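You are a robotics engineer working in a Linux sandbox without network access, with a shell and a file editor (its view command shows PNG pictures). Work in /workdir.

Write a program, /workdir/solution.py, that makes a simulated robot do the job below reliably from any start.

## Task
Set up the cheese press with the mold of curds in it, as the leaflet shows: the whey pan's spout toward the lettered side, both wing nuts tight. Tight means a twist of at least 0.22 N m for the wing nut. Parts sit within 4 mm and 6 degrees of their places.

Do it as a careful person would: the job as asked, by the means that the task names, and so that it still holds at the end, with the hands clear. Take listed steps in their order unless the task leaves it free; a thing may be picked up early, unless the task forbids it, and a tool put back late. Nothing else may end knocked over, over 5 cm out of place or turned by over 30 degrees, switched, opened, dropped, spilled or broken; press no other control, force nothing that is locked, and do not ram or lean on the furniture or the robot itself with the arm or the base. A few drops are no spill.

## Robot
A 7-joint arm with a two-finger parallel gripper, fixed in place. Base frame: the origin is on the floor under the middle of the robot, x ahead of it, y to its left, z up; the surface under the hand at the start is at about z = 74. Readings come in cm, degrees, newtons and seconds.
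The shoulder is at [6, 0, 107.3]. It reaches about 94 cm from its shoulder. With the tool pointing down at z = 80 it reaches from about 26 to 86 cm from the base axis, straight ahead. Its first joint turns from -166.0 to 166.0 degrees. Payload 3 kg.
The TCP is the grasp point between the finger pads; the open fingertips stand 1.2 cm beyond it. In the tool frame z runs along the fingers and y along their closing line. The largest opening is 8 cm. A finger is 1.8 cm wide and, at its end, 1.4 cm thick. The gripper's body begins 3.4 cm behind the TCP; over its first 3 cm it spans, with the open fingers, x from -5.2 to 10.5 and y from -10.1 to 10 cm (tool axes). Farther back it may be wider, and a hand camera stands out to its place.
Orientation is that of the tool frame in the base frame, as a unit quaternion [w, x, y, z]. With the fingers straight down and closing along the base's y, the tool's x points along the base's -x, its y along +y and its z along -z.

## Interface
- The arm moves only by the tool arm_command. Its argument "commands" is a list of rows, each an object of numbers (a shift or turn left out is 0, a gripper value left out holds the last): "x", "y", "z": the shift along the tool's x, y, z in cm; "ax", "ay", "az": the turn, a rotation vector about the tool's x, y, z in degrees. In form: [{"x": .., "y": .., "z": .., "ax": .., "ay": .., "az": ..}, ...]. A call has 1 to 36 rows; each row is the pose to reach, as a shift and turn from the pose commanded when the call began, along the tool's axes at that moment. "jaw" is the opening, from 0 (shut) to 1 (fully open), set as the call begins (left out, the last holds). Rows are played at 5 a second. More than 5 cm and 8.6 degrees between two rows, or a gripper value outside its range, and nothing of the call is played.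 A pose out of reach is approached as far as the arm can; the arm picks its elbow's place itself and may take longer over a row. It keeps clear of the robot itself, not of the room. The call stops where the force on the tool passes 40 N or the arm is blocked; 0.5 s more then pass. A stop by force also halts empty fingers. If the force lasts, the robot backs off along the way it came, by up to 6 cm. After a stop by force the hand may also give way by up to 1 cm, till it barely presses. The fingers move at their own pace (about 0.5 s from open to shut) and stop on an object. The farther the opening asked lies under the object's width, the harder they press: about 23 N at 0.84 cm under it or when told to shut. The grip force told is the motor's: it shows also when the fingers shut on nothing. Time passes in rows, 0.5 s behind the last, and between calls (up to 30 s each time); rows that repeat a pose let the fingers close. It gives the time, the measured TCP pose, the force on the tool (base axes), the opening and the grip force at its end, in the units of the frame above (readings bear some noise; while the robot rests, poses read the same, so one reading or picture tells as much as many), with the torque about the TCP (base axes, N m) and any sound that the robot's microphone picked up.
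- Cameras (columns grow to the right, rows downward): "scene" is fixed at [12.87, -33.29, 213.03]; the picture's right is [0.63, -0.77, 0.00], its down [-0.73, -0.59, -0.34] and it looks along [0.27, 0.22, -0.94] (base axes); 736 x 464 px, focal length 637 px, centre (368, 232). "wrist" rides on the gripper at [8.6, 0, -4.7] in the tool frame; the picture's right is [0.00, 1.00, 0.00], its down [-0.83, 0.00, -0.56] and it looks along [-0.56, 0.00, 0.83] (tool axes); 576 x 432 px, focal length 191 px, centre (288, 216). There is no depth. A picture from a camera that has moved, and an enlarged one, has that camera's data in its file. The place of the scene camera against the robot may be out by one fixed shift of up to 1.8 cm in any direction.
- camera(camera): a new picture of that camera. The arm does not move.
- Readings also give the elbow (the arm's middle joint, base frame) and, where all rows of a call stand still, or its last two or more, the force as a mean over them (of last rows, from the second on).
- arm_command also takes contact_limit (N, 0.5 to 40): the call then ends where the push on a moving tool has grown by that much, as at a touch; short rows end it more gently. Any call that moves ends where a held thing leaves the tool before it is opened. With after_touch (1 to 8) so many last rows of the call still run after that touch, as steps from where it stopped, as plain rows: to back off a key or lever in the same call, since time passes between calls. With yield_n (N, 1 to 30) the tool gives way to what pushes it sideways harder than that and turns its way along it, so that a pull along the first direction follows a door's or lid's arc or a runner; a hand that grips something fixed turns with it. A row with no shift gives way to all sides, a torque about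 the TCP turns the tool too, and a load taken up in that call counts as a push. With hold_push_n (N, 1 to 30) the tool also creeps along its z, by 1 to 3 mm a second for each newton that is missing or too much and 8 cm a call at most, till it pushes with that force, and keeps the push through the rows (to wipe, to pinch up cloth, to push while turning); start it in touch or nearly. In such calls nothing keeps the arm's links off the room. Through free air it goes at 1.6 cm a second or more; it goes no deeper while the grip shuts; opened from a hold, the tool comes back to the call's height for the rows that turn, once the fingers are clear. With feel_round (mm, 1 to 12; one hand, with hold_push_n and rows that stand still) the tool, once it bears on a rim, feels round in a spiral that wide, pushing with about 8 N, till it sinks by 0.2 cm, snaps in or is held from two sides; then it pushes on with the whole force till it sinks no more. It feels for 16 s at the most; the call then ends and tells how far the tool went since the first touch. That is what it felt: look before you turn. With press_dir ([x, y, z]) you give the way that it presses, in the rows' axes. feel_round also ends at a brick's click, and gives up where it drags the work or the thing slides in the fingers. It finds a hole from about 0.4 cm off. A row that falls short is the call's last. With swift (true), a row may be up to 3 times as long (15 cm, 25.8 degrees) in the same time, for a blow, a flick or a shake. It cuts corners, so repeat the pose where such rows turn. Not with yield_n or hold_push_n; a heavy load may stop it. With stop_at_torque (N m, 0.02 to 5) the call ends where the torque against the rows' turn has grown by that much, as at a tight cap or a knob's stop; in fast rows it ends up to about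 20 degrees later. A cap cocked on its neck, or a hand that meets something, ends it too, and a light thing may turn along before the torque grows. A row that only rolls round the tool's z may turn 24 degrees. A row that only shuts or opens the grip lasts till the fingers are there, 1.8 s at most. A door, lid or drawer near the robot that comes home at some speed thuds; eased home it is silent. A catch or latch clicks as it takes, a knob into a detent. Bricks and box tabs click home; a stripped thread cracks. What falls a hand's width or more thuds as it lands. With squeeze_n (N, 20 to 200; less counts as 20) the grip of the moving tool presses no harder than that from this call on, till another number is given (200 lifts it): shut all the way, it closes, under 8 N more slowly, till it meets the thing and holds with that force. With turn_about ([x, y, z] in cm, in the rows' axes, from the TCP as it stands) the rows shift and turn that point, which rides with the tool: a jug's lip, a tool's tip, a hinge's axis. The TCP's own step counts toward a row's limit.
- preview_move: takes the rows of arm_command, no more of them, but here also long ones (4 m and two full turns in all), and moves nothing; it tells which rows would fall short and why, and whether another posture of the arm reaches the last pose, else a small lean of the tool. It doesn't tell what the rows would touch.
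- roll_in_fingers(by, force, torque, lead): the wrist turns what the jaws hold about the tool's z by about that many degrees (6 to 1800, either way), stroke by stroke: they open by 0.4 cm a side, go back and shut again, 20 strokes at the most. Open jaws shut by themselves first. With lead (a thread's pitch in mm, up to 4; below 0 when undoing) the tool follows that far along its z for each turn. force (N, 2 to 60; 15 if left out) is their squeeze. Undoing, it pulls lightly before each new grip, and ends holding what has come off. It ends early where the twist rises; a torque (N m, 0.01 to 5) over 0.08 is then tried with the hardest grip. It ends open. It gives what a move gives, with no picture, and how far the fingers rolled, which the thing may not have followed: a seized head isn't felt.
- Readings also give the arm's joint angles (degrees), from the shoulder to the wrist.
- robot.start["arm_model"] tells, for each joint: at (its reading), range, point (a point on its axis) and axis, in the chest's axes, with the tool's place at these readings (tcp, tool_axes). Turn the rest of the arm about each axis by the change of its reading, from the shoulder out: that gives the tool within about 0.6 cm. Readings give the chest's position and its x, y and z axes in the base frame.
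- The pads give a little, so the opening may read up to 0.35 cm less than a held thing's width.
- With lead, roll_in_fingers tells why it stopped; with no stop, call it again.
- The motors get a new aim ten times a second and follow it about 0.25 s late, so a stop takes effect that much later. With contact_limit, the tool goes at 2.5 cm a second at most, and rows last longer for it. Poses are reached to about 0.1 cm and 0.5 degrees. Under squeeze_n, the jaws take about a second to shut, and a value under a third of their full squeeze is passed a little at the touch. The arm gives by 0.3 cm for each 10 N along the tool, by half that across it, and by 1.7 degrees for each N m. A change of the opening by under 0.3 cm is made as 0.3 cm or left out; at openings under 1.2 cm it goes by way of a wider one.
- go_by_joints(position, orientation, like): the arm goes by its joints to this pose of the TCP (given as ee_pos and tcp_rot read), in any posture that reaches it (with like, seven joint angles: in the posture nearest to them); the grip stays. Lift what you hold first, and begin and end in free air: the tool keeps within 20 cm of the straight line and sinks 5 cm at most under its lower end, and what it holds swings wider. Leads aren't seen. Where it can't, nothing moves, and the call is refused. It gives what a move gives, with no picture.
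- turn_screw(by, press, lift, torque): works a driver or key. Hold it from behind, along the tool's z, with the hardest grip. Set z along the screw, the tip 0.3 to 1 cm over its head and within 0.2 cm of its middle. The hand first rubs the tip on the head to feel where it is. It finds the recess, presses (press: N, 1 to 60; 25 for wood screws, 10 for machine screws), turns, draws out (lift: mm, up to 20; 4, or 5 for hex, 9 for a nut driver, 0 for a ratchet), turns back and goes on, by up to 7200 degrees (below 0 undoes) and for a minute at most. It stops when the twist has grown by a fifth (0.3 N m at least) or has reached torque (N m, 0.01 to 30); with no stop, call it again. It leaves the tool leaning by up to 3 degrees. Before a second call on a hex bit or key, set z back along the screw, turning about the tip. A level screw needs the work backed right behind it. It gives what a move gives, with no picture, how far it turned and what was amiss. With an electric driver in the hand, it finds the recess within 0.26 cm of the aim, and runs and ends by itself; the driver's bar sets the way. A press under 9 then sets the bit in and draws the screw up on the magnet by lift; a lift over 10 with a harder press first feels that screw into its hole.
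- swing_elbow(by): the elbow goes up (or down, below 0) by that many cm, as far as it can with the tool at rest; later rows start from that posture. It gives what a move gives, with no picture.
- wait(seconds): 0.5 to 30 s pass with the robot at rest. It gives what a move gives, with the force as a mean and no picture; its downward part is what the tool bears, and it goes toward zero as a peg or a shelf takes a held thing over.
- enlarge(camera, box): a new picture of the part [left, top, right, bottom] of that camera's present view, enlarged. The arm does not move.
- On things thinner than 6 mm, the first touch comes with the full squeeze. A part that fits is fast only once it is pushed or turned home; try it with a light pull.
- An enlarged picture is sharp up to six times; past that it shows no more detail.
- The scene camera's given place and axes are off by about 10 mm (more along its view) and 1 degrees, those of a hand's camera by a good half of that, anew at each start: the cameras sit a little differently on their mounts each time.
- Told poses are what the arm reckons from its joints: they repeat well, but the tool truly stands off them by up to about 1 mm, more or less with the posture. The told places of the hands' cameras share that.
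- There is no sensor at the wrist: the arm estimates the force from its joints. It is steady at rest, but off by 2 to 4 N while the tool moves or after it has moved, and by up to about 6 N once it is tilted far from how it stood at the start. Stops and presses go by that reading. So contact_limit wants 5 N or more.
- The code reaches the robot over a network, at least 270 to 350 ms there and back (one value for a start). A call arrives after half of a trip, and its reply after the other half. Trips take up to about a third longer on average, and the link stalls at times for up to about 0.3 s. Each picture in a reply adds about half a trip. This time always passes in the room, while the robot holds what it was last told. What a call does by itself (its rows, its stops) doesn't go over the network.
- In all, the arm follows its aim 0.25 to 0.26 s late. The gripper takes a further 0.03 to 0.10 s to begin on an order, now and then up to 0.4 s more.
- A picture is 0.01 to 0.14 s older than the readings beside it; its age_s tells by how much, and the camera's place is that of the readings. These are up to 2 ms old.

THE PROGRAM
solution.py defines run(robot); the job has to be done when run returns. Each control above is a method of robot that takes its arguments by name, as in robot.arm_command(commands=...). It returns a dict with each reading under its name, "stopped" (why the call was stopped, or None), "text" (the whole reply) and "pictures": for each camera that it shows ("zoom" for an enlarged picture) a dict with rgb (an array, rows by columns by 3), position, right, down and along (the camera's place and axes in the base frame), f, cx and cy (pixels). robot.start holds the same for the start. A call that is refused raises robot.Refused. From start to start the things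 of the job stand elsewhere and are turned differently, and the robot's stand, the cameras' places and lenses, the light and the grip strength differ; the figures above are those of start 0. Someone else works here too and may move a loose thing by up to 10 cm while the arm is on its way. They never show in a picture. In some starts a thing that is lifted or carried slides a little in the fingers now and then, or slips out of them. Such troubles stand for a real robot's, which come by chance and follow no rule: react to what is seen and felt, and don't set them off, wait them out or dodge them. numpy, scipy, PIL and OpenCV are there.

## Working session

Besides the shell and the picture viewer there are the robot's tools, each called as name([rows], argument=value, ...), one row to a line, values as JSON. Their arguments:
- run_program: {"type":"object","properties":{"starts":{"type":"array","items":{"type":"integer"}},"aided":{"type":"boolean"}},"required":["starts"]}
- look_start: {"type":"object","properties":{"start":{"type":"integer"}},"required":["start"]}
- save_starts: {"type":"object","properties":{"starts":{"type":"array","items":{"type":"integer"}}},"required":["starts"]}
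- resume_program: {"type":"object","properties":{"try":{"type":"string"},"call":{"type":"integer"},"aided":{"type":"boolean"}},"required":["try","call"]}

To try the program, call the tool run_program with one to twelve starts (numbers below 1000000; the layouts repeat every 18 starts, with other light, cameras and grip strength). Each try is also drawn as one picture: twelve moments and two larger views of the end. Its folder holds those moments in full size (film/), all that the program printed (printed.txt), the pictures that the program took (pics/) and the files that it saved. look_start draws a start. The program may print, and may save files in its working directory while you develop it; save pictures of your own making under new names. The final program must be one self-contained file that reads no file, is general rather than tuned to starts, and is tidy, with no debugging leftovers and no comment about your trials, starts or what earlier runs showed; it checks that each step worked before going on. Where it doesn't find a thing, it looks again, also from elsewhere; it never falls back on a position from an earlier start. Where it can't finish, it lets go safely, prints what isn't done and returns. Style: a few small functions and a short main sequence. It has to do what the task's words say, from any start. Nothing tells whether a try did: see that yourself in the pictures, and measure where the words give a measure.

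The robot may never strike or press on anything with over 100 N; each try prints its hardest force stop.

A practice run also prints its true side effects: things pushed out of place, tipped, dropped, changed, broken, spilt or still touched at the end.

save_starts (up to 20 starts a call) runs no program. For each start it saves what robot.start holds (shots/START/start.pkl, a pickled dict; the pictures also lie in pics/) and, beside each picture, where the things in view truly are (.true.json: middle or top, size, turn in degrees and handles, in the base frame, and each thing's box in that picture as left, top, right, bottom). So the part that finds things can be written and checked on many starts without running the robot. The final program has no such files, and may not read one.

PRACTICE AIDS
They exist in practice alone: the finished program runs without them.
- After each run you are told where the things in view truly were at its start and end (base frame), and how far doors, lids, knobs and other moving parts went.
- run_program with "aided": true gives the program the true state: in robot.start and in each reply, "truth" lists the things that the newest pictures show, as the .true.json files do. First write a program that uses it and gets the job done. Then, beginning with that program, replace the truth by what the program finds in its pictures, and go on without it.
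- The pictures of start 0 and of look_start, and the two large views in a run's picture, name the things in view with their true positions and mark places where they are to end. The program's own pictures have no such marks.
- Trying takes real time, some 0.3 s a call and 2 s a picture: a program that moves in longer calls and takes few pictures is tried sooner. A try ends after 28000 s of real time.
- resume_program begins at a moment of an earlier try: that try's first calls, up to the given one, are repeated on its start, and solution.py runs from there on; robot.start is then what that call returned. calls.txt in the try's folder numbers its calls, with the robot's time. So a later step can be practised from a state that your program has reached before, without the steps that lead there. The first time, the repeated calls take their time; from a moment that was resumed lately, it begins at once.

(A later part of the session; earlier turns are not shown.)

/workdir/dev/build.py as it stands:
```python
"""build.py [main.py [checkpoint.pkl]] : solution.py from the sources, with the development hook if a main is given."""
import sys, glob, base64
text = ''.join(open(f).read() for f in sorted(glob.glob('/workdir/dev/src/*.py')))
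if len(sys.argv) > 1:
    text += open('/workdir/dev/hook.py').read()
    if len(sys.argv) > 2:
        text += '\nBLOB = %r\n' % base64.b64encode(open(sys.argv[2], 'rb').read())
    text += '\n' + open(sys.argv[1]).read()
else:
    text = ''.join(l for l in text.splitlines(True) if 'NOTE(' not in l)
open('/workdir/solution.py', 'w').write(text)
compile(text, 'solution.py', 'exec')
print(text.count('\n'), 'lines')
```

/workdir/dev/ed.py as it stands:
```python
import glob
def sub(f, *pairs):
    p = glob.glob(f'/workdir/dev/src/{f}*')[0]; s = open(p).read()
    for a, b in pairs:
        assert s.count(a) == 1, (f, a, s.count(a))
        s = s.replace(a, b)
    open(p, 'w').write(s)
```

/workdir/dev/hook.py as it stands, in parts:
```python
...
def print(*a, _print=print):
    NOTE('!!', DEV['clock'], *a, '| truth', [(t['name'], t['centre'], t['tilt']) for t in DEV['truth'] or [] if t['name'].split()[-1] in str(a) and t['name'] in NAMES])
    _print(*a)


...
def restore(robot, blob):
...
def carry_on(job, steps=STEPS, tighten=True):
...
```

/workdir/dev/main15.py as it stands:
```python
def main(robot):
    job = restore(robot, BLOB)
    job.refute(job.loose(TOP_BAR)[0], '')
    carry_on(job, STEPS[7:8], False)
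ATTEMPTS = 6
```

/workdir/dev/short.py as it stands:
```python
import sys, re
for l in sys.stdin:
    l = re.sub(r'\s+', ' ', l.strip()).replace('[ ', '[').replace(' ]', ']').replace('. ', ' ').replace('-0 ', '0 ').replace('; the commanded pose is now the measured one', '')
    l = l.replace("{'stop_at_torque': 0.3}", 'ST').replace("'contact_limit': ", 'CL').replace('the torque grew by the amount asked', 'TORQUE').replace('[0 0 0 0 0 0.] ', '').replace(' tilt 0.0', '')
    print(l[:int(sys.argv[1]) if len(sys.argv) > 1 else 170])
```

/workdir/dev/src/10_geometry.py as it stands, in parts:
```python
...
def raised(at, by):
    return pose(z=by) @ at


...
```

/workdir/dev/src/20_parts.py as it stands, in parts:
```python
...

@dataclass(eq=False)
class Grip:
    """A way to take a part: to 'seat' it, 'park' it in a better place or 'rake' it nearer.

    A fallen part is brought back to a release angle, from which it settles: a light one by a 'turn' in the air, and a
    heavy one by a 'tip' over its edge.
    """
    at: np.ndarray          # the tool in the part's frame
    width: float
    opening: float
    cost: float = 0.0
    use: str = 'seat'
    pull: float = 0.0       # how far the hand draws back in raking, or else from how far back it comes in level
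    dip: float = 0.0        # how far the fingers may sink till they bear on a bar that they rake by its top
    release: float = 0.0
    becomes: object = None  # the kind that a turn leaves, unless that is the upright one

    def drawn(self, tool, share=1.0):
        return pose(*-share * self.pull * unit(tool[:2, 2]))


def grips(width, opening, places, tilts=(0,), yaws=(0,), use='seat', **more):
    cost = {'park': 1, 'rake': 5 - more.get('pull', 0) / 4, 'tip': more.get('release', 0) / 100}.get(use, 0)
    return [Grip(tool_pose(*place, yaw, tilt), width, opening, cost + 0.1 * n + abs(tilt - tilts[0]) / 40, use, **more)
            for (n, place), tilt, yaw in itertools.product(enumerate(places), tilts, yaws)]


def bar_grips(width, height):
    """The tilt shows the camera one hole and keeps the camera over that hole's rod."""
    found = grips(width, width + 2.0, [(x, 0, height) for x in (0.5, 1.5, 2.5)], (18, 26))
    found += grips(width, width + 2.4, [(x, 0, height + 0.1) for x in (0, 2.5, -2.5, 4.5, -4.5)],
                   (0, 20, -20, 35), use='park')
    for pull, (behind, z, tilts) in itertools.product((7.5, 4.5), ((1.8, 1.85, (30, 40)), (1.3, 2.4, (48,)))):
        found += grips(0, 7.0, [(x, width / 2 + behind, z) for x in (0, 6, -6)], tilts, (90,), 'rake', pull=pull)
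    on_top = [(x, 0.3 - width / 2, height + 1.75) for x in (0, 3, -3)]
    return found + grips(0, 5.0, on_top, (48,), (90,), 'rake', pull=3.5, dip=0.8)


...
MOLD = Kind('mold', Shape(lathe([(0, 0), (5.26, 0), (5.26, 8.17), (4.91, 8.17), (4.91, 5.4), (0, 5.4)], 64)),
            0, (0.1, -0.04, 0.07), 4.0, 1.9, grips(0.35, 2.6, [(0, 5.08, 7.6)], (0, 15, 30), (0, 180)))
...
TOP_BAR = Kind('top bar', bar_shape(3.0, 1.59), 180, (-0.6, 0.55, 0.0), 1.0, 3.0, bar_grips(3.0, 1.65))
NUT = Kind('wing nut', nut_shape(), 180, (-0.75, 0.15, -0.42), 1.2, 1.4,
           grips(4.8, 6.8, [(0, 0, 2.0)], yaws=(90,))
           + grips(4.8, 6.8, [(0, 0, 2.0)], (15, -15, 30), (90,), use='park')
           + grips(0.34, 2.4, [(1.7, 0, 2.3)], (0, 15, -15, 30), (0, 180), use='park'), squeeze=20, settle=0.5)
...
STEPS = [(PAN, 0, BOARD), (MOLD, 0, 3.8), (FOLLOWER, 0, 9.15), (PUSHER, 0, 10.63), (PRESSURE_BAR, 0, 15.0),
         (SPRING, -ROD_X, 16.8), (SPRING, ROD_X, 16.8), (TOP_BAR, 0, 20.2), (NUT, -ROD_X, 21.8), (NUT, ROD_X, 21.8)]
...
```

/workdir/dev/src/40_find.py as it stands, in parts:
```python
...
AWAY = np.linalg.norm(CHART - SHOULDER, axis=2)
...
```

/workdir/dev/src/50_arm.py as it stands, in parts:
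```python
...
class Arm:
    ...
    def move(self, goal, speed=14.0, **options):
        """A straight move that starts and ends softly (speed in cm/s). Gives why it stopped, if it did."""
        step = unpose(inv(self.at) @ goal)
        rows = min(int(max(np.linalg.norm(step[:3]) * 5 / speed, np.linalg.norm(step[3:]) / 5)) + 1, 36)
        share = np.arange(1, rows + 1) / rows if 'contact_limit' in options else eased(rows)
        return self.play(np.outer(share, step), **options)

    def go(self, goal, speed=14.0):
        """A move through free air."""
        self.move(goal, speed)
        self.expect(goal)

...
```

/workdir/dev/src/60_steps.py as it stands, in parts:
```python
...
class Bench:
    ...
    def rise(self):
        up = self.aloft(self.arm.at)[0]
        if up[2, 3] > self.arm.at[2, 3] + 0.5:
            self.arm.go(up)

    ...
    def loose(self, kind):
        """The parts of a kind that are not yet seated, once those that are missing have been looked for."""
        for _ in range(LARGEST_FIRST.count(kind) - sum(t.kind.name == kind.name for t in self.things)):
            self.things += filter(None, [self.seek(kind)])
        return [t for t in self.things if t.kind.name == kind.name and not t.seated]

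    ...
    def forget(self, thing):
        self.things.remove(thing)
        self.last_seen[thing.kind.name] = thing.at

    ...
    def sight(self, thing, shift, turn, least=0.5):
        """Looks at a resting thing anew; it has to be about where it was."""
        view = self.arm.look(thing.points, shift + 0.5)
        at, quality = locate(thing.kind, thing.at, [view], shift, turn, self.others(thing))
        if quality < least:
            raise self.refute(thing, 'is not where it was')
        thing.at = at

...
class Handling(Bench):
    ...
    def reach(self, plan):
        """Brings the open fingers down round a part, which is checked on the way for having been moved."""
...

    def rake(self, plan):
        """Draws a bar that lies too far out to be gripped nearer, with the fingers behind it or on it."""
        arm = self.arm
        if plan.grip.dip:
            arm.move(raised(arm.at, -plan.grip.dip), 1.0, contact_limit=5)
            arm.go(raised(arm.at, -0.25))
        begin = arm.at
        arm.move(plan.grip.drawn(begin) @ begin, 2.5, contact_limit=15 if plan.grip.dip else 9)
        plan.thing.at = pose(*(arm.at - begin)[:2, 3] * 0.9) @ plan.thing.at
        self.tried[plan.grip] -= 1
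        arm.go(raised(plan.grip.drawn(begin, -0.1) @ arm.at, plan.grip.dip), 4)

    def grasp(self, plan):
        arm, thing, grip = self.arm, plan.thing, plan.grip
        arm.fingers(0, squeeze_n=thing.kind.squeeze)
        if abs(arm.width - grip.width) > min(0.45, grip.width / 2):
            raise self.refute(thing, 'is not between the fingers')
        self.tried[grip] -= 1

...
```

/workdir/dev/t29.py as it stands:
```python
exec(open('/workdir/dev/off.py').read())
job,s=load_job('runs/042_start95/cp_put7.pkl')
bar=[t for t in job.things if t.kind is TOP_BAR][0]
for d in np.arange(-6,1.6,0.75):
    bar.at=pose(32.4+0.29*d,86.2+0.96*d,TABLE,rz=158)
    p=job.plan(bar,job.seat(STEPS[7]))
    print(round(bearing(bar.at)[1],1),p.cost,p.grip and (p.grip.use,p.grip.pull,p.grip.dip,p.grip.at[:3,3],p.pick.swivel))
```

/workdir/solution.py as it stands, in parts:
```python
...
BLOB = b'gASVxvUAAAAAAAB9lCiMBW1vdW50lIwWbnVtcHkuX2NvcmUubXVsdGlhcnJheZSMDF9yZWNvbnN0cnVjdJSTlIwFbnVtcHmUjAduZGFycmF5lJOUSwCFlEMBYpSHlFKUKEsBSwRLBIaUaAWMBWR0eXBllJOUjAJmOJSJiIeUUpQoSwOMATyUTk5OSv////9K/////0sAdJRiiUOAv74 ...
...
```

```bash
cd /workdir; python3 dev/short.py 180 < runs/044_start95/log.txt | grep -A4 '^> rake\|^> reach' | grep -v 'go_\|^--' | head -50
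```

```text
> reach top bar g44 rake cost 11.4 sw -25
#14 544s arm 36 [-19.73 4.98 7.03 55.02 -11.47 -145.41] -> [31.88 81.86 104.91] F [1.6 1.5 1.6] M [-0.15 0.34 0.14] w 6.98 0.0 [59 45 19 72 -31 25 -132]
#15 547s arm 11 [1.01 -1.64 2.91 1.81 6.46 -24.65] -> [32.04 85.13 103.76] F [2.2 1.2 -0.1] M [-0.06 0.23 0.29] w 6.98 0.0 [60 53 20 63 -40 21 -151]
> rake top bar g44 rake cost 11.4 sw -25
#24 569s arm 4 [-0.59 0 0.54 0 0 -0.] {CL5} -> [31.98 85.07 77.12] F [0 0.4 1.] M [-0.1 0.13 0.16] w 4.98 0.1 -184 stopped in row 4: TOUCH; the commanded pose now lies on the
#25 570s arm 1 [-0.19 0 0.17 0 0 0.] -> [32.02 85.1 77.11] F [0.4 1.3 3.9] M [-0.01 0.11 0.17] w 4.98 0.2 -183
#26 572s arm 7 [-2.34 0 -2.6 0 0 0.] {CL15} -> [30.67 81.72 76.84] F [2.8 0.1 -0.8] M [0.08 0.41 0.38] w 4.98 0.1 -188
#27 574s arm 2 [0.83 0 -0.27 0 0 0.] -> [30.89 82.09 77.64] F [1.4 0.4 0.] M [-0.02 0.27 0.27] w 4.98 0.1 -188
> reach top bar g46 rake cost 11.4 sw -25
#30 580s arm 3 [-0.01 -2.95 0 0.16 -0.03 -0.21] -> [28.02 83.16 103.81] F [0.9 0.9 1.4] M [-0.06 0.08 0.22] w 4.98 0.1 -181
#31 582s arm 2 {'jaw': 0.62} -> [28.04 83.15 103.82] F [0.7 0.8 1.5] M [-0.06 0.08 0.21] w 4.98 0.0 -181
fit p11 top bar q 0.36 at [31.26 83.46 74.] moved [-0.07 0.03 0 0 0 0.06] err [-1.14 -2.74 0.] 0.4 true tilt 0
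!! 581.5 Again: the top bar is not where it was | truth [('pressure bar', [35.2, 46.5, 89.9], 0), ('top bar', [32.4, 86.2, 74.8], 0)]
> reach top bar g44 rake cost 11.4 sw -25
#45 612s arm 36 [-19.68 4.99 7.04 55.2 -11.11 -145.52] -> [31.85 81.86 104.98] F [0.1 0.7 1.7] M [-0.2 0.16 0.17] w 4.98 0.1 [58 45 20 72 -33 25 -131]
#46 616s arm 11 [1 -1.65 2.9 1.77 6.48 -24.67] -> [31.98 85.12 103.76] F [0.7 0.1 -0.8] M [0.15 0.29 0.34] w 4.98 0.0 [59 53 20 63 -42 21 -150]
> rake top bar g44 rake cost 11.4 sw -25
#55 637s arm 5 [-0.59 0 0.54 0 0 -0.] {CL5} -> [32.05 85.14 77.13] F [1.3 2.2 0.5] M [-0.18 0.13 0.26] w 4.98 0.1 -182 stopped in row 5: TOUCH; the commanded pose now lies on the
#56 638s arm 1 [-0.19 0 0.17 0 0 0.] -> [32.05 85.14 77.12] F [0.5 2.8 6.4] M [-0.34 0.08 0.24] w 4.98 0.1 -182
#57 641s arm 7 [-2.34 0 -2.6 0 0 0.] {CL15} -> [30.75 81.79 76.82] F [1.6 -0.2 0.9] M [-0.03 0.33 0.4] w 4.98 0.1 -187
#58 642s arm 2 [0.83 0 -0.28 0 0 -0.] -> [30.82 82.14 77.68] F [-0.8 1.5 -1.] M [-0.05 0.1 0.13] w 4.98 0.0 -186
> reach top bar g46 rake cost 11.4 sw -25
#61 649s arm 3 [-0.05 -2.97 -0.04 -0.12 0.02 -0.01] -> [28.15 83.19 103.71] F [0.9 1.2 0.1] M [0.08 0.17 0.14] w 4.98 0.0 -180
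#62 650s arm 2 {'jaw': 0.62} -> [28.1 83.2 103.82] F [1.1 1.4 0.7] M [0.02 0.23 0.21] w 4.98 0.1 -180
fit p21 top bar q 0.37 at [31.31 83.44 74.] moved [0.04 0.03 0 0 0 0.11] err [-1.09 -2.66 0.] 0.4 true tilt 0
!! 649.8 Again: the top bar is not where it was | truth [('pressure bar', [35.2, 46.5, 89.9], 0), ('top bar', [32.4, 86.1, 74.8], 0)]
> reach top bar g44 rake cost 11.4 sw -25
#76 680s arm 36 [-19.75 4.93 7.03 55.21 -11.2 -145.21] -> [31.99 81.88 104.96] F [1.2 0.4 -0.9] M [0.11 0.11 0.27] w 4.98 0.0 [59 45 19 72 -32 25 -132]
#77 683s arm 11 [1 -1.65 2.91 1.8 6.49 -24.62] -> [32.12 85.22 103.77] F [0.4 -0.2 0.6] M [0.03 0.16 0.37] w 4.98 0.0 [60 54 20 62 -40 21 -151]
> rake top bar g44 rake cost 11.4 sw -25
#86 704s arm 4 [-0.59 0 0.54 0 0 -0.] {CL5} -> [32.01 85.11 77.12] F [0.2 1.1 2.] M [-0.03 0.14 0.21] w 4.98 0.1 -184 stopped in row 4: TOUCH; the commanded pose now lies on the
#87 706s arm 1 [-0.18 0 0.17 0 0 -0.] -> [32.06 85.15 77.12] F [0.1 1.4 5.] M [-0.13 0.13 0.19] w 4.98 0.1 -184
#88 708s arm 7 [-2.35 0.01 -2.6 0 0 -0.] {CL15} -> [30.68 81.73 76.79] F [-1.6 0.2 2.3] M [-0.16 0.12 0.13] w 4.98 0.1 -188
#89 709s arm 2 [0.83 0 -0.28 0 0 -0.] -> [30.85 82.14 77.67] F [0.2 1.9 -0.3] M [-0.14 0.1 0.22] w 4.98 0.1 -188
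> reach top bar g46 rake cost 11.4 sw -25
#92 716s arm 3 [-0.07 -2.97 -0.05 -0.1 0.29 -0.11] -> [28.08 83.12 103.93] F [1.2 0.8 2.9] M [-0.23 0.31 0.36] w 4.98 0.0 -181
#93 717s arm 2 {'jaw': 0.62} -> [28.09 83.11 103.93] F [1.5 0.6 2.7] M [-0.21 0.33 0.38] w 4.98 0.1 -181
fit p31 top bar q 0.37 at [31.27 83.44 74.] moved [-0.06 0.02 0 0 0 0.15] err [-1.13 -2.76 0.] 0.5 true tilt 0
!! 716.7 Again: the top bar is not where it was | truth [('pressure bar', [35.2, 46.5, 89.9], 0), ('top bar', [32.4, 86.2, 74.8], 0)]
```

```bash
cd /workdir; grep 'checkpoint put7' runs/042_start101/log.txt; cat > dev/main16.py <<'E'
def main(robot):
    job = restore(robot, BLOB)
    arm = job.arm
    for opening, press, tilt in (5.0, 0.5, 48), (0.0, 0.5, 48), (5.0, 0.6, 20):
        bar = job.loose(TOP_BAR)[0]
        TOP_BAR.grips = grips(0, opening, [(0, 0.3, 3.4)], (tilt,), (90,), 'rake', pull=2.0, dip=0.8)
        plan = job.plan(bar)
        job.reach(plan)
        arm.move(raised(arm.at, -1), 1.0, contact_limit=5)
        arm.go(raised(arm.at, -press))
        begin = arm.at
        for k in range(1, 4):
            arm.move(plan.grip.drawn(begin, k / 3) @ begin, 1.5)
        arm.go(raised(arm.at, 6))
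        job.sight(bar, 2.5, 10, 0.3)
        job.rise()
E
python3 dev/build.py dev/main16.py runs/042_start101/cp_put7.pkl
```

```text
== checkpoint put7 call 237 clock 491.3 real 500
1761 lines
```

resume_program(try="042_start101", call=237, aided=true)

```text
start 101: the program ran to its end; ended at 598 s after 51 calls; force stops 0; side effects: none; picture: runs/045_start101/film.png
truly, at the start (base frame, cm): cheese press middle [45.1, 50.7, 85.5], turned -144.0 degrees; whey pan middle [18.3, 58.5, 75.0], turned -101.0 degrees; cheese mold middle [52.6, 31.4, 78.1], turned -147.0 degrees; follower disc middle [60.8, 9.2, 75.6], turned -36.0 degrees; pusher block middle [8.9, 71.7, 76.2], turned 66.0 degrees; pressure bar middle [21.3, 78.8, 74.9], turned -48.0 degrees; press spring middle [66.6, 23.9, 75.7], turned 178.0 degrees; press spring middle [63.1, 42.4, 75.7], turned 119.0 degrees; top bar middle [34.5, 75.4, 74.8], turned -49.0 degrees; wing nut middle [33.5, 64.7, 75.2], turned 8.0 degrees; wing nut middle [68.4, 46.5, 75.2], turned 140.0 degrees
truly, at the end (base frame, cm): cheese press middle [45.1, 50.7, 85.5], turned -144.0 degrees; whey pan middle [44.1, 52.3, 78.4], turned -145.0 degrees; cheese mold middle [45.0, 50.9, 81.9], turned -125.0 degrees; follower disc middle [45.0, 50.9, 84.8], turned 0.0 degrees; pusher block middle [45.0, 50.9, 86.8], turned 26.0 degrees; pressure bar middle [45.0, 50.9, 89.9], turned 36.0 degrees; press spring middle [37.2, 45.4, 92.5], turned -147.0 degrees; press spring middle [52.4, 56.4, 92.5], turned 126.0 degrees; top bar middle [33.4, 74.5, 74.8], turned -50.0 degrees; wing nut middle [33.5, 64.7, 75.2], turned 8.0 degrees; wing nut middle [68.4, 46.5, 75.2], turned 140.0 degrees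; bowl middle [42.6, 102.0, 77.1], turned -43.0 degrees
```

```bash
cd /workdir; python3 dev/short.py 150 < runs/045_start101/log.txt | grep -v 'go_\|^--\|jaw\|CL12' | head -50
```

```text
#1 494s wai 0 {'seconds': 0.5} -> [37.18 45.42 98.84] F [-0.5 -1.1 -0.4] M [-0.09 -0.17 -0.04] w 4.03 0.1 -24
> reach top bar g0 rake cost 10.6 sw 0
#3 496s arm 2 [0.02 0.02 -4.93 0 0 0.] -> [37.12 45.42 103.83] F [-1 -1.5 -0.2] M [0.07 -0.09 -0.12] w 4.03 0.0 -24
#4 504s arm 36 [-28.95 7.14 -0.17 57.32 19.42 -128.44] -> [34.88 75.18 103.96] F [1.4 -1.5 -1.9] M [0.26 0.01 0.37] w 4.03 0.2 [58 35 15 86 -65 30 -10
#5 505s arm 3 [0.14 -0.5 0.17 0.19 0.81 -2.29] -> [34.74 75.67 103.89] F [0.1 -1.8 -1.] M [0.12 0.01 0.27] w 4.03 0.0 -102
fit p2 top bar q 0.9 at [34.53 75.4 74.] moved [0 0.01 0 0 0 0.25] err [0.03 0 0.] 0.3 true tilt 0
fit p3 top bar q 0.9 at [34.59 75.4 74.] moved [0.04 0.03 0 0 0 -0.1] err [0.09 0 0.] 0.2 true tilt 0
#12 523s arm 5 [-1.86 0 1.67 0 0 0.] {CL8} -> [34.69 75.73 77.33] F [-0.2 -1 -1.1] M [0.13 -0.18 0.07] w 5.03 0.0 -74
#13 525s arm 5 [-0.74 0 0.67 0 0 0.] {CL5} -> [34.68 75.77 77.13] F [0.5 -1.9 0.6] M [0.15 0.03 0.34] w 5.03 0.1 -74 stopped in row 4: TOUCH; the comm
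#14 526s arm 1 [-0.37 0 0.33 0 0 -0.] -> [34.63 75.81 77.12] F [0.5 -1.4 6.7] M [0.2 0.04 0.32] w 5.03 0.1 -73
#15 528s arm 3 [-0.44 0 -0.5 0 0 0.] -> [34.11 75.39 77.11] F [0.5 0.6 6.1] M [0.02 -0.19 0.18] w 5.03 0.1 -71
#16 529s arm 3 [-0.44 0 -0.5 0 0 0.] -> [33.68 74.94 77.09] F [0.3 0.8 6.5] M [-0.02 -0.16 0.05] w 5.03 0.1 -69
#17 531s arm 3 [-0.44 0 -0.5 0 0 0.] -> [33.1 74.51 77.09] F [-0.2 -1.1 6.6] M [0.26 -0.14 0.13] w 5.03 0.1 -66
#18 532s arm 3 [4.48 -0.01 -4 0 0 0.] -> [33.19 74.39 82.56] F [0.4 -0.9 -1.2] M [0.22 0.04 0.22] w 5.03 0.1 -73
fit p4 top bar q 0.98 at [34.48 75.33 74.] moved [-0.02 0 0 0 0 -0.02] err [0.08 0.03 0.] -0.3 true tilt 0
#20 536s arm 8 [15.77 -0.08 -14.15 0 0 0.] -> [33.2 74.33 103.8] F [0.4 -2.4 -1.2] M [0.27 -0.11 0.3] w 5.03 0.1 [70 32 1 91 -60 25 -102]
> reach top bar g0 rake cost 10.6 sw 0
#21 537s arm 2 [1.24 0.04 1.41 0.09 -0.1 -0.36] -> [34.63 75.51 103.83] F [-0.7 -1.3 -0.8] M [0.02 -0.17 0.25] w 5.03 0.0 -106
fit p5 top bar q 0.92 at [34.45 75.32 74.] moved [-0.01 -0.03 0 0 0 0.03] err [0.05 0.02 0.] -0.3 true tilt 0
fit p6 top bar q 0.8 at [34.48 75.31 74.] moved [0.03 0.01 0 0 0 -0.01] err [0.08 0.01 0.] -0.3 true tilt 0
#27 553s arm 5 [-1.86 0 1.67 0 0 -0.] {CL8} -> [34.53 75.62 77.4] F [1.3 -1.4 -1.2] M [0.17 0.03 0.3] w 0.0 20.1 -73
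#28 555s arm 5 [-0.74 0 0.67 0 0 -0.] {CL5} -> [34.57 75.69 77.1] F [0.2 -1.1 -0.2] M [0.13 0.09 0.12] w 0.0 19.9 -73 stopped in row 4: TOUCH; the com
#29 556s arm 1 [-0.37 0 0.33 0 0 -0.] -> [34.58 75.69 77.09] F [0.1 -1.4 6.2] M [0.17 -0.14 0.13] w 0.0 19.7 -72
#30 558s arm 3 [-0.44 0 -0.5 0 0 0.] -> [34.08 75.24 77.1] F [0.8 -1 6.5] M [0.21 -0.16 0.05] w 0.0 19.7 -71
#31 559s arm 3 [-0.44 0 -0.5 0 0 0.] -> [33.57 74.83 77.08] F [0.8 -0.3 7.9] M [0.04 0.05 0.21] w 0.0 20.0 -69
#32 560s arm 3 [-0.44 0 -0.5 0 0 0.] -> [33.08 74.35 77.11] F [0.5 -0.1 6.7] M [0.08 -0.01 0.1] w 0.0 19.6 -67
#33 562s arm 3 [4.51 -0.01 -3.96 0 0 0.] -> [33.06 74.31 82.59] F [-0.2 -1.4 -0.9] M [0.07 -0.13 0.11] w 0.0 20.1 -74
fit p7 top bar q 0.99 at [34.47 75.31 74.] moved [-0.01 0 0 0 0 -0.] err [0.07 0.01 0.] -0.3 true tilt 0
#35 565s arm 8 [15.75 0.04 -14.19 0 0 -0.] -> [32.96 74.4 103.87] F [-0.5 -1.5 -2.3] M [0.3 0 0.06] w 0.0 19.9 [71 32 0 91 -59 25 -103]
> reach top bar g0 rake cost 10.8 sw 0
#36 568s arm 7 [1.36 0.05 1.49 0.28 -27.98 -0.22] -> [34.55 75.6 103.75] F [-0.3 -1 -0.7] M [0.1 -0.06 0.06] w 0.0 19.9 -139
fit p8 top bar q 0.95 at [34.46 75.32 74.] moved [-0.01 0 0 0 0 0.03] err [0.06 0.02 0.] -0.3 true tilt 0
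fit p9 top bar q 0.99 at [34.49 75.29 74.] moved [0.04 0.01 0 0 0 -0.07] err [0.09 -0.01 0.] -0.3 true tilt 0
#43 586s arm 6 [-0.86 0 2.35 0 0 0.] {CL8} -> [34.57 75.6 77.38] F [0.9 -0.3 -0.4] M [-0.03 0 0.11] w 4.95 0.1 -140
#44 588s arm 6 [-0.34 0 0.94 0 0 -0.] {CL5} -> [34.58 75.6 77.07] F [0.3 -1.3 0.4] M [0.18 -0.04 -0.14] w 4.95 0.0 -140 stopped in row 5: TOUCH; the c
#45 589s arm 1 [-0.21 0 0.56 0 0 -0.] -> [34.58 75.68 77.08] F [-2.5 -8.2 15.5] M [0.01 -0.03 -0.08] w 4.95 0.4 -139
#46 590s arm 3 [-0.63 0 -0.23 0 0 0.] -> [34.21 75.28 77.09] F [0 -1.4 9.7] M [-0.03 -0.15 0.1] w 4.97 0.5 -139
#47 592s arm 3 [-0.63 0 -0.23 0 0 -0.] -> [33.72 74.84 77.08] F [3.7 2.4 7.6] M [0.02 0.14 0.08] w 4.95 0.2 -138
#48 593s arm 3 [-0.63 0 -0.23 0 0 0.] -> [33.19 74.42 77.09] F [0.3 -1.3 12.1] M [-0.31 -0.24 -0.03] w 4.95 0.1 -137
#49 595s arm 3 [2.09 -0.01 -5.63 0 0 0.] -> [33.11 74.26 82.41] F [0.7 -1.1 -0.3] M [0.01 0.03 0.05] w 4.95 0.1 -138
fit p10 top bar q 1.0 at [33.47 74.48 74.] moved [0.04 0 0 0 0 0.02] err [0.07 -0.02 0.] -0.5 true tilt 0
#51 598s arm 8 [7.36 0 -20.03 0 0 0.] -> [33.13 74.26 103.9] F [1.5 -2.4 0.6] M [0.27 0.14 0.09] w 4.95 0.0 [72 37 0 74 -13 52 -143]
```

```bash
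cd /workdir; sed -i 's/(5.0, 0.5, 48), (0.0, 0.5, 48), (5.0, 0.6, 20)/(5.0, 0.6, 42), (5.0, 0.6, 36), (5.0, 0.6, 31), (5.0, 0.6, 26)/' dev/main16.py; python3 dev/build.py dev/main16.py runs/042_start101/cp_put7.pkl
```

```text
1761 lines
```

resume_program(try="042_start101", call=237, aided=true)

```text
start 101: the program ran to its end; ended at 536 s after 20 calls; force stops 0; side effects: none; picture: runs/046_start101/film.png
truly, at the start (base frame, cm): cheese press middle [45.1, 50.7, 85.5], turned -144.0 degrees; whey pan middle [18.3, 58.5, 75.0], turned -101.0 degrees; cheese mold middle [52.6, 31.4, 78.1], turned -147.0 degrees; follower disc middle [60.8, 9.2, 75.6], turned -36.0 degrees; pusher block middle [8.9, 71.7, 76.2], turned 66.0 degrees; pressure bar middle [21.3, 78.8, 74.9], turned -48.0 degrees; press spring middle [66.6, 23.9, 75.7], turned 178.0 degrees; press spring middle [63.1, 42.4, 75.7], turned 119.0 degrees; top bar middle [34.5, 75.4, 74.8], turned -49.0 degrees; wing nut middle [33.5, 64.7, 75.2], turned 8.0 degrees; wing nut middle [68.4, 46.5, 75.2], turned 140.0 degrees
truly, at the end (base frame, cm): cheese press middle [45.1, 50.7, 85.5], turned -144.0 degrees; whey pan middle [44.1, 52.3, 78.4], turned -145.0 degrees; cheese mold middle [45.0, 50.9, 81.9], turned -125.0 degrees; follower disc middle [45.0, 50.9, 84.8], turned 0.0 degrees; pusher block middle [45.0, 50.9, 86.8], turned 26.0 degrees; pressure bar middle [45.0, 50.9, 89.9], turned 36.0 degrees; press spring middle [37.2, 45.4, 92.5], turned -147.0 degrees; press spring middle [52.4, 56.4, 92.5], turned 126.0 degrees; top bar middle [33.1, 74.3, 74.8], turned -49.0 degrees; wing nut middle [33.5, 64.7, 75.2], turned 8.0 degrees; wing nut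 middle [68.4, 46.5, 75.2], turned 140.0 degrees; bowl middle [42.6, 102.0, 77.1], turned -43.0 degrees
CRASH x in a])
                                              ~~~~~~~~~~~~~~~~~~~~~~~~^^^^^^^^
ValueError: None is not in list
```

```bash
cd /workdir; python3 dev/short.py 110 < runs/046_start101/log.txt | grep 'fit\|arm 3 \[-0\|arm 1 ' | head -50
```

```text
fit p2 top bar q 0.86 at [34.56 75.39 74.] moved [0.02 0.02 0 0 0 0.16] err [0.06 -0.01 0.] 0.2 true tilt 0
fit p3 top bar q 0.86 at [34.56 75.39 74.] moved [0.01 0 0 0 0 -0.01] err [0.06 -0.01 0.] 0.2 true tilt 0
#14 526s arm 1 [-0.4 0 0.45 0 0 0.] -> [34.67 75.71 77.14] F [1.5 0.4 5.8] M [-0.03 0.06 0.23] w 5.03 0.0 -94
#15 528s arm 3 [-0.49 0 -0.45 0 0 0.] -> [34.31 75.28 77.12] F [2.8 1.5 7.9] M [0.25 -0.19 0.29] w 5.03 0.1 -9
#16 529s arm 3 [-0.49 0 -0.45 0 0 -0.] -> [33.87 74.92 77.11] F [3 2.3 8.2] M [0.02 -0.3 0.11] w 5.03 0.0 -90
#17 531s arm 3 [-0.49 0 -0.45 0 0 -0.] -> [33.2 74.46 77.11] F [1 2 8.2] M [0.27 -0.08 0.21] w 5.03 0.1 -89
fit p4 top bar q 0.92 at [33.16 74.24 74.] moved [0.06 -0.02 0 0 0 0.23] err [0.06 -0.06 0.] -0.2 true tilt 0
```

```bash
cd /workdir; cat > dev/e5.py <<'E'
from ed import sub
sub('60', ("arm.go(raised(arm.at, -0.25))", "arm.go(raised(arm.at, -0.6))"),
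 ("arm.go(raised(plan.grip.drawn(begin, -0.1) @ arm.at, plan.grip.dip), 4)", "arm.go(raised(arm.at, 2) if plan.grip.dip else plan.grip.drawn(begin, -0.1) @ arm.at, 4)"))
sub('20', ("on_top, (48,)", "on_top, (41,)"))
E
cd dev && python3 e5.py; cd ..; python3 dev/t29.py | tail -5; python3 dev/build.py dev/main15.py runs/042_start95/cp_put7.pkl
```

```text
88.6 10.889833124064118 ('rake', 3.5, 0.8, array([-3. , -1.2,  3.4]), np.int64(0))
89.4 10.792077852010657 ('rake', 3.5, 0.8, array([-3. , -1.2,  3.4]), np.int64(0))
90.2 11.189082203092838 ('rake', 3.5, 0.8, array([ 0. , -1.2,  3.4]), np.int64(-25))
90.9 inf None
91.7 inf None
1750 lines
```

resume_program(try="042_start95", call=250, aided=true)

```text
start 95: the program ran to its end; ended at 755 s after 104 calls; force stops 0; side effects: none; picture: runs/047_start95/film.png
truly, at the start (base frame, cm): cheese press middle [35.6, 46.6, 85.5], turned -68.0 degrees; whey pan middle [7.5, 64.4, 75.0], turned 160.0 degrees; cheese mold middle [49.3, 23.2, 78.1], turned -50.0 degrees; follower disc middle [56.4, 11.3, 75.6], turned -22.0 degrees; pusher block middle [-0.1, 76.0, 76.2], turned 41.0 degrees; pressure bar middle [19.3, 73.9, 74.9], turned -50.0 degrees; press spring middle [28.6, 29.2, 75.7], turned 98.0 degrees; press spring middle [42.7, 61.8, 75.7], turned 136.0 degrees; top bar middle [36.0, 78.4, 74.8], turned -22.0 degrees; wing nut middle [60.3, 27.8, 75.2], turned -53.0 degrees; wing nut middle [59.9, 37.5, 75.2], turned 63.0 degrees
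truly, at the end (base frame, cm): cheese press middle [35.6, 46.6, 85.5], turned -68.0 degrees; whey pan middle [34.0, 45.8, 78.4], turned -67.0 degrees; cheese mold middle [35.3, 46.5, 81.9], turned -26.0 degrees; follower disc middle [35.3, 46.7, 84.8], turned 31.0 degrees; pusher block middle [35.3, 46.7, 86.8], turned 4.0 degrees; pressure bar middle [35.2, 46.5, 89.9], turned -68.0 degrees; press spring middle [31.9, 55.1, 92.5], turned 103.0 degrees; press spring middle [39.0, 37.7, 92.5], turned 174.0 degrees; top bar middle [32.0, 85.4, 74.8], turned -22.0 degrees; wing nut middle [60.3, 27.8, 75.2], turned -53.0 degrees; wing nut middle [59.9, 37.5, 75.2], turned 63.0 degrees
Again: the top bar is not where it was.
Again: the top bar is not where it was.
Again: the top bar is not where it was.
Not done: the top bar is not in its place.
```

```bash
cd /workdir; python3 dev/short.py 150 < runs/047_start95/log.txt | grep  '^> \|fit.*top bar\|!!\|CL15\|arm 1 ' | head -50
```

```text
> seek top bar
> reach top bar g44 rake cost 11.2 sw -25
fit p9 top bar q 0.88 at [32.38 86.23 74.] moved [0 0.03 0 0 0 -0.06] err [-0.02 0.03 0.] 0.3 true tilt 0
fit p10 top bar q 0.82 at [32.36 86.22 74.] moved [-0.01 -0.01 0 0 0 -0.] err [-0.04 0.02 0.] 0.3 true tilt 0
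> rake top bar g44 rake cost 11.2 sw -25
#25 569s arm 1 [-0.4 0 0.45 0 0 -0.] -> [32.06 85.29 77.15] F [-1.1 -3.4 10.5] M [-0.02 0.04 0.2] w 4.98 0.0 -177
#26 572s arm 7 [-2.61 0 -2.33 0 0 0.] {CL15} -> [30.71 81.89 76.59] F [0.2 1.6 1.4] M [-0.2 0.05 0.15] w 4.98 0.1 -184
> recover
> reach top bar g46 rake cost 11.1 sw -25
fit p11 top bar q 0.35 at [31.06 83.11 74.] moved [-0.06 0.01 0 0 0 0.01] err [-1.24 -2.69 0.] 0.3 true tilt 0
!! 581.0 Again: the top bar is not where it was | truth [('pressure bar', [35.2, 46.5, 89.9], 0), ('top bar', [32.3, 85.8, 74.8], 0)]
> recover
> seek top bar
> reach top bar g46 rake cost 10.9 sw 0
fit p19 top bar q 0.89 at [32.29 85.93 74.] moved [-0.02 -0.03 0 0 0 -0.07] err [-0.01 0.13 0.] 0.3 true tilt 0
fit p20 top bar q 0.81 at [32.24 85.91 74.] moved [-0.04 -0.03 0 0 0 0.06] err [-0.06 0.11 0.] 0.3 true tilt 0
> rake top bar g46 rake cost 10.9 sw 0
#55 635s arm 1 [-0.39 0 0.45 0 0 -0.] -> [29.22 85.96 77.15] F [0.2 -0.1 10.] M [-0.31 0.07 0.24] w 4.98 0.1 -162
#56 637s arm 7 [-2.63 0 -2.31 0 0 -0.] {CL15} -> [27.87 82.53 76.6] F [1.6 1.8 -0.4] M [-0.1 0.24 0.23] w 4.98 0.0 -145
> recover
> reach top bar g46 rake cost 11.2 sw -25
fit p21 top bar q 0.43 at [30.55 83.27 74.] moved [-0.48 0.02 0 0 0 0.17] err [-1.65 -2.53 0.] 0.5 true tilt 0
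fit p22 top bar q 0.23 at [31 83.09 74.] moved [0.09 0 0 0 0 -0.05] err [-1.2 -2.71 0.] 0.4 true tilt 0
!! 658.0 Again: the top bar is not where it was | truth [('pressure bar', [35.2, 46.5, 89.9], 0), ('top bar', [32.2, 85.8, 74.8], 0)]
> recover
> seek top bar
> reach top bar g44 rake cost 11.1 sw -25
fit p30 top bar q 0.83 at [32.12 85.9 74.] moved [0.02 0 0 0 0 -0.01] err [-0.08 0.1 0.] 0.4 true tilt 0
fit p31 top bar q 0.87 at [32.11 85.88 74.] moved [0 -0.03 0 0 0 -0.02] err [-0.09 0.08 0.] 0.4 true tilt 0
> rake top bar g44 rake cost 11.1 sw -25
#90 716s arm 1 [-0.4 0 0.45 0 0 0.] -> [31.83 84.87 77.15] F [-0.6 -3.2 11.2] M [-0.07 0.21 0.15] w 4.98 0.0 -180
#91 718s arm 7 [-2.61 0.01 -2.33 0 0 0.] {CL15} -> [30.5 81.45 76.5] F [0.2 2.3 -0.5] M [-0.11 0.21 0.13] w 4.98 0.0 -186
> recover
> reach top bar g44 rake cost 11.3 sw -25
fit p32 top bar q 0.46 at [30.8 82.64 74.] moved [-0.05 0.02 0 0 0 0.02] err [-1.2 -2.76 0.] 0.4 true tilt 0
fit p33 top bar q 0.21 at [30.87 82.64 74.] moved [0.17 0.03 0 0 0 -0.05] err [-1.13 -2.76 0.] 0.4 true tilt 0
!! 737.9 Again: the top bar is not where it was | truth [('pressure bar', [35.2, 46.5, 89.9], 0), ('top bar', [32.0, 85.4, 74.8], 0)]
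!! 737.9 Not done: the top bar is not in its place | truth [('pressure bar', [35.2, 46.5, 89.9], 0), ('top bar', [32.0, 85.4, 74.8], 0)]
> withdraw
> recover
```

```bash
cd /workdir; cat > dev/e6.py <<'E'
from ed import sub
sub('60', ("arm.move(plan.grip.drawn(begin) @ begin, 2.5,", "arm.move(plan.grip.drawn(begin) @ begin, 1.5,"))
sub('20', ("on_top, (41,)", "on_top, (36, 41)"), ("[(x, 0.3 - width / 2, height + 1.75) for x in (0, 3, -3)]", "[(x, y - width / 2, height + 1.75) for y in (1.6, 0.9, 0.4) for x in (0, 3, -3)]"))
E
cd dev && python3 e6.py; cd ..; python3 dev/t29.py | tail -9; sed -i 's/ATTEMPTS = 6/ATTEMPTS = 10/' dev/main15.py; python3 dev/build.py dev/main15.py runs/042_start95/cp_put7.pkl
```

```text
85.6 10.980283130995272 ('rake', 3.5, 0.8, array([-3. ,  0.1,  3.4]), np.int64(0))
86.4 10.734895131624516 ('rake', 3.5, 0.8, array([-3. ,  0.1,  3.4]), np.int64(0))
87.1 10.71748389614093 ('rake', 3.5, 0.8, array([-3. ,  0.1,  3.4]), np.int64(0))
87.9 10.807966517242154 ('rake', 3.5, 0.8, array([-3. ,  0.1,  3.4]), np.int64(0))
88.6 11.057675799304407 ('rake', 3.5, 0.8, array([-3. ,  0.1,  3.4]), np.int64(0))
89.4 11.385614175553805 ('rake', 3.5, 0.8, array([-3. , -0.6,  3.4]), np.int64(0))
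90.2 11.959224421761359 ('rake', 3.5, 0.8, array([ 0. , -1.1,  3.4]), np.int64(-25))
90.9 inf None
91.7 inf None
1750 lines
```

resume_program(try="042_start95", call=250, aided=true)

```text
start 95: the program ran to its end; ended at 858 s after 153 calls; force stops 0; side effects: none; picture: runs/048_start95/film.png
truly, at the start (base frame, cm): cheese press middle [35.6, 46.6, 85.5], turned -68.0 degrees; whey pan middle [7.5, 64.4, 75.0], turned 160.0 degrees; cheese mold middle [49.3, 23.2, 78.1], turned -50.0 degrees; follower disc middle [56.4, 11.3, 75.6], turned -22.0 degrees; pusher block middle [-0.1, 76.0, 76.2], turned 41.0 degrees; pressure bar middle [19.3, 73.9, 74.9], turned -50.0 degrees; press spring middle [28.6, 29.2, 75.7], turned 98.0 degrees; press spring middle [42.7, 61.8, 75.7], turned 136.0 degrees; top bar middle [36.0, 78.4, 74.8], turned -22.0 degrees; wing nut middle [60.3, 27.8, 75.2], turned -53.0 degrees; wing nut middle [59.9, 37.5, 75.2], turned 63.0 degrees
truly, at the end (base frame, cm): cheese press middle [35.4, 46.4, 85.5], turned -66.0 degrees; whey pan middle [33.9, 45.6, 78.4], turned -66.0 degrees; cheese mold middle [35.2, 46.2, 81.9], turned -25.0 degrees; follower disc middle [35.3, 46.1, 84.8], turned 32.0 degrees; pusher block middle [35.4, 46.1, 86.8], turned 5.0 degrees; pressure bar middle [35.2, 46.3, 90.2], turned -66.0 degrees; press spring middle [31.4, 54.7, 93.9], turned 98.0 degrees; press spring middle [39.0, 37.5, 91.8], turned 175.0 degrees; top bar middle [31.7, 84.7, 74.8], turned -20.0 degrees; wing nut middle [60.3, 27.8, 75.2], turned -53.0 degrees; wing nut middle [59.9, 37.5, 75.2], turned 63.0 degrees
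Again: the top bar is not where it was.
Again: the top bar is not where it was.
Again: the top bar is not where it was.
Again: the top bar is not where it was.
Again: the top bar is not where it was.
Not done: the top bar is not in its place.
```

```bash
cd /workdir; python3 dev/short.py 150 < runs/048_start95/log.txt | grep  '^> r[ae][ak]\|^> p\|fit.*top bar\|!!' | head -40
```

```text
> reach top bar g59 rake cost 12.1 sw -25
fit p9 top bar q 0.85 at [32.39 86.23 74.] moved [0.02 0.03 0 0 0 -0.04] err [-0.01 0.03 0.] 0.3 true tilt 0
fit p10 top bar q 0.89 at [32.36 86.22 74.] moved [-0.02 -0.02 0 0 0 0.04] err [-0.04 0.02 0.] 0.3 true tilt 0
> rake top bar g59 rake cost 12.1 sw -25
> reach top bar g48 rake cost 10.7 sw 0
fit p11 top bar q 0.25 at [32.25 83.22 74.] moved [0.69 0.02 0 0 0 0.06] err [-0.25 -3.08 -0.] -0.1 true tilt 0
!! 584.4 Again: the top bar is not where it was | truth [('pressure bar', [35.2, 46.5, 89.9], 0), ('top bar', [32.5, 86.3, 74.8], 0)]
> reach top bar g59 rake cost 16.6 sw 0
fit p19 top bar q 0.82 at [32.42 86.39 74.] moved [-0.01 0.02 0 0 0 0.01] err [-0.08 0.09 0.] -0.0 true tilt 0
fit p20 top bar q 0.76 at [32.42 86.34 74.] moved [0.01 -0.05 0 0 0 0.] err [-0.08 0.04 0.] -0.0 true tilt 0
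> rake top bar g59 rake cost 16.6 sw 0
> reach top bar g48 rake cost 10.7 sw 0
fit p21 top bar q 0.26 at [30.95 83.08 74.] moved [-0.28 -0.06 0 0 0 0.01] err [-1.35 -2.82 0.] -0.0 true tilt 0
!! 649.3 Again: the top bar is not where it was | truth [('pressure bar', [35.2, 46.3, 90.2], 6), ('top bar', [32.3, 85.9, 74.8], 0)]
> reach top bar g61 rake cost 11.7 sw 0
fit p29 top bar q 0.77 at [32.24 85.97 74.] moved [0.01 0 0 0 0 -0.05] err [-0.06 0.07 0.] -0.0 true tilt 0
fit p30 top bar q 0.66 at [32.25 85.95 74.] moved [0.02 -0.01 0 0 0 0.03] err [-0.05 0.05 0.] 0.0 true tilt 0
> rake top bar g61 rake cost 11.7 sw 0
> reach top bar g48 rake cost 10.7 sw 0
fit p31 top bar q 0.18 at [29.9 82.79 74.] moved [-0.93 0.01 0 0 0 0.37] err [-2 -2.51 -0.] 0.8 true tilt 0
!! 716.0 Again: the top bar is not where it was | truth [('pressure bar', [35.2, 46.3, 90.2], 6), ('top bar', [31.9, 85.3, 74.8], 0)]
> reach top bar g55 rake cost 11.3 sw 0
fit p39 top bar q 0.8 at [31.85 85.36 74.] moved [0.03 0.02 0 0 0 -0.02] err [-0.05 0.06 0.] 0.3 true tilt 0
fit p40 top bar q 0.84 at [31.86 85.34 74.] moved [0.01 -0.02 0 0 0 0.01] err [-0.04 0.04 0.] 0.3 true tilt 0
> rake top bar g55 rake cost 11.3 sw 0
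> reach top bar g48 rake cost 10.7 sw 0
fit p41 top bar q 0.26 at [30.79 82.4 74.] moved [0.05 0.02 0 0 0 0.08] err [-1.11 -2.7 0.] 0.4 true tilt 0
!! 780.5 Again: the top bar is not where it was | truth [('pressure bar', [35.2, 46.3, 90.2], 6), ('top bar', [31.9, 85.1, 74.8], 0)]
> reach top bar g55 rake cost 11.3 sw 0
fit p49 top bar q 0.82 at [31.81 85.21 74.] moved [0.05 0.04 0 0 0 -0.04] err [-0.09 0.11 0.] 0.4 true tilt 0
fit p50 top bar q 0.92 at [31.78 85.18 74.] moved [-0.03 -0.03 0 0 0 0.] err [-0.12 0.08 0.] 0.4 true tilt 0
> rake top bar g55 rake cost 11.3 sw 0
> reach top bar g48 rake cost 10.7 sw 0
fit p51 top bar q 0.27 at [30.6 82.01 74.] moved [0.06 0.05 0 0 0 -0.19] err [-1.1 -2.69 0.] -0.3 true tilt 0
!! 845.3 Again: the top bar is not where it was | truth [('pressure bar', [35.2, 46.3, 90.2], 6), ('top bar', [31.7, 84.7, 74.8], 0)]
!! 845.3 Not done: the top bar is not in its place | truth [('pressure bar', [35.2, 46.3, 90.2], 6), ('top bar', [31.7, 84.7, 74.8], 0)]
```

```bash
cd /workdir; cat > dev/e7.py <<'E'
from ed import sub
import re
old=open('/workdir/dev/src_v5/60_steps.py').read(); new=open('/workdir/dev/src/60_steps.py').read()
cut=lambda s:s[s.index('    def rake('):s.index('    def grasp(')]
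sub('60',(cut(new),cut(old)))
s=open('/workdir/dev/src/20_parts.py').read()
sub('20',(s[s.index("    on_top = "):s.index("\n\n\n@dataclass(eq=False)\nclass Kind")],"    return found"),(s[s.index("    dip: float"):s.index("    release: float")],""))
E
cd dev && python3 e7.py; cd ..; grep -n 'dip' dev/src/*; cat > dev/main15.py <<'E'
def main(robot):
    job = restore(robot, BLOB)
    job.top = np.unpackbits(pickle.loads(base64.b64decode(TOP)))[:AWAY.size].reshape(AWAY.shape) > 0
    job.forget(job.loose(MOLD)[0])
    carry_on(job, STEPS[1:3], False)
ATTEMPTS = 6
E
python3 -c "
import base64;print('TOP =',base64.b64encode(open('runs/042_start98/top.pkl','rb').read()))" >> dev/main15.py;  python3 dev/build.py dev/main15.py runs/042_start98/cp_put1.pkl
```

```text
1746 lines
```

resume_program(try="042_start98", call=95, aided=true)

```text
start 98: the program ran to its end; ended at 586 s after 209 calls; force stops 0; side effects: none; picture: runs/049_start98/film.png
truly, at the start (base frame, cm): cheese press middle [42.5, 28.3, 85.5], turned 138.0 degrees; whey pan middle [16.0, 43.9, 75.0], turned -85.0 degrees; cheese mold middle [63.0, 11.2, 78.1], turned 154.0 degrees; follower disc middle [71.0, -7.0, 75.6], turned -139.0 degrees; pusher block middle [52.0, 62.3, 76.2], turned 58.0 degrees; pressure bar middle [27.4, 55.7, 74.9], turned 137.0 degrees; press spring middle [76.2, 15.0, 75.7], turned 178.0 degrees; press spring middle [59.3, 31.1, 75.7], turned -139.0 degrees; top bar middle [39.6, 57.1, 74.8], turned -46.0 degrees; wing nut middle [59.2, 21.6, 75.2], turned -125.0 degrees; wing nut middle [55.4, -1.8, 75.2], turned -68.0 degrees
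truly, at the end (base frame, cm): cheese press middle [42.5, 28.3, 85.5], turned 138.0 degrees; whey pan middle [43.8, 29.7, 78.4], turned 138.0 degrees; cheese mold middle [42.7, 28.4, 81.9], turned -141.0 degrees; follower disc middle [42.8, 28.5, 84.8], turned -63.0 degrees; pusher block middle [52.0, 62.3, 76.2], turned 58.0 degrees; pressure bar middle [27.4, 55.7, 74.9], turned 137.0 degrees; press spring middle [76.2, 15.0, 75.7], turned 178.0 degrees; press spring middle [59.3, 31.1, 75.7], turned -139.0 degrees; top bar middle [39.6, 57.1, 74.8], turned -46.0 degrees; wing nut middle [59.2, 21.6, 75.2], turned -125.0 degrees; wing nut middle [55.4, -1.8, 75.2], turned -68.0 degrees
Again: the follower disc is not where it was.
DONE
```

```bash
cd /workdir; python3 dev/short.py 150 < runs/049_start98/log.txt | grep  '^> \|FIND\|ASKEW\|!!\|^seat' | head -40
```

```text
> seek mold
FIND mold NONE TRUE [([71.4, -3.4, 79.0], 12)] 0
FIND mold NONE TRUE [([71.4, -3.4, 79.0], 12)] 0
FIND mold NONE TRUE [([71.4, -3.4, 79.0], 12)] 0
FIND mold NONE TRUE [([71.4, -3.4, 79.0], 12)] 0
FIND mold NONE TRUE [([71.4, -3.4, 79.0], 12)] 0
FIND mold NONE TRUE [([71.4, -3.4, 79.0], 12)] 0
FIND mold NONE TRUE [([71.4, -3.4, 79.0], 12)] 0
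ASKEW 0.01 [42.64 27.15 77.86] tilt 13.36
ASKEW 0.01 [66.43 6.51 73.48] tilt 4.3
ASKEW 0.51 [71.52 -4.11 75.03] tilt 11.73
ASKEW 0.32 [71.48 -4.1 75.08] tilt 11.59
> reach mold g1 seat cost 0.1 sw 0
> put
seat mold 0.05
> reach follower disc g0 seat cost 0.1 sw 0
!! 519.3 Again: the follower disc is not where it was | truth [('follower disc', [72.4, -10.7, 75.6], 0)]
> recover
> seek follower disc
FIND follower disc [72.28 -10.6] 0 err 0.16 TRUE [([72.4, -10.7, 75.6], 0)] 0
> reach follower disc g0 seat cost 0.1 sw 0
> put
seat follower disc -0.02
!! 577.7 DONE | truth []
> withdraw
> recover
```

```bash
cd /workdir; cat > dev/main15.py <<'E'
def main(robot):
    job = restore(robot, BLOB)
    job.last_seen['wing nut'] = job.loose(NUT)[0].at
    carry_on(job, STEPS[9:])
E
python3 dev/build.py dev/main15.py runs/042_start97/cp_run_down9.pkl
```

```text
1743 lines
```

resume_program(try="042_start97", call=488, aided=true)

```text
start 97: the program ran to its end; ended at 1568 s after 228 calls; force stops 0; side effects: none; picture: runs/050_start97/film.png
truly, at the start (base frame, cm): cheese press middle [40.0, 41.8, 85.5], turned -50.0 degrees; whey pan middle [14.8, 55.0, 75.0], turned 60.0 degrees; cheese mold middle [60.5, 21.9, 78.1], turned -128.0 degrees; follower disc middle [65.6, 2.4, 75.6], turned -101.0 degrees; pusher block middle [43.5, 76.2, 76.2], turned 148.0 degrees; pressure bar middle [15.7, 74.1, 74.9], turned -52.0 degrees; press spring middle [57.9, 42.9, 75.7], turned -58.0 degrees; press spring middle [71.1, 12.2, 75.7], turned 57.0 degrees; top bar middle [30.7, 70.5, 74.8], turned -48.0 degrees; wing nut middle [59.5, 51.2, 75.2], turned 35.0 degrees; wing nut middle [75.9, 15.5, 75.2], turned -170.0 degrees
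truly, at the end (base frame, cm): cheese press middle [40.0, 41.9, 85.5], turned -50.0 degrees; whey pan middle [38.7, 40.6, 78.4], turned -50.0 degrees; cheese mold middle [39.8, 41.7, 81.8], turned -30.0 degrees; follower disc middle [39.8, 41.7, 84.8], turned -31.0 degrees; pusher block middle [39.8, 41.7, 86.7], turned -21.0 degrees; pressure bar middle [39.8, 41.7, 89.8], turned -49.0 degrees; press spring middle [33.7, 48.7, 92.4], turned -23.0 degrees; press spring middle [45.9, 34.5, 92.4], turned -115.0 degrees; top bar middle [39.7, 41.6, 94.9], turned -50.0 degrees; wing nut middle [46.0, 34.4, 96.9], turned 38.0 degrees; wing nut middle [33.7, 48.9, 96.9], turned 149.0 degrees
DONE
```

```bash
cd /workdir; python3 dev/short.py 150 < runs/050_start97/log.txt | grep  '^> \|FIND\|ASKEW\|!!\|^seat' | grep -v turn_nut | head -40
```

```text
> reach wing nut g3 park cost 10.2 sw 0
> park
> recover
> seek wing nut
FIND wing nut LYING1 [11.73 67.13] -133 err 0.21 TRUE [([11.9, 67.0, 74.8], 106), ([33.7, 48.9, 97.1], 0)] 0
> reach wing nut g0 turn cost 6.7 sw 0
> park
> recover
> seek wing nut
FIND wing nut [63.09 10.03] 126 err 0.13 TRUE [([63.1, 9.9, 75.2], 0), ([33.7, 48.9, 97.1], 0)] 0
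> reach wing nut g0 seat cost 0.1 sw 0
> start_nut
seat wing nut -0.04
> run_down
> tighten
!! 1558.1 DONE | truth []
> withdraw
> recover
```

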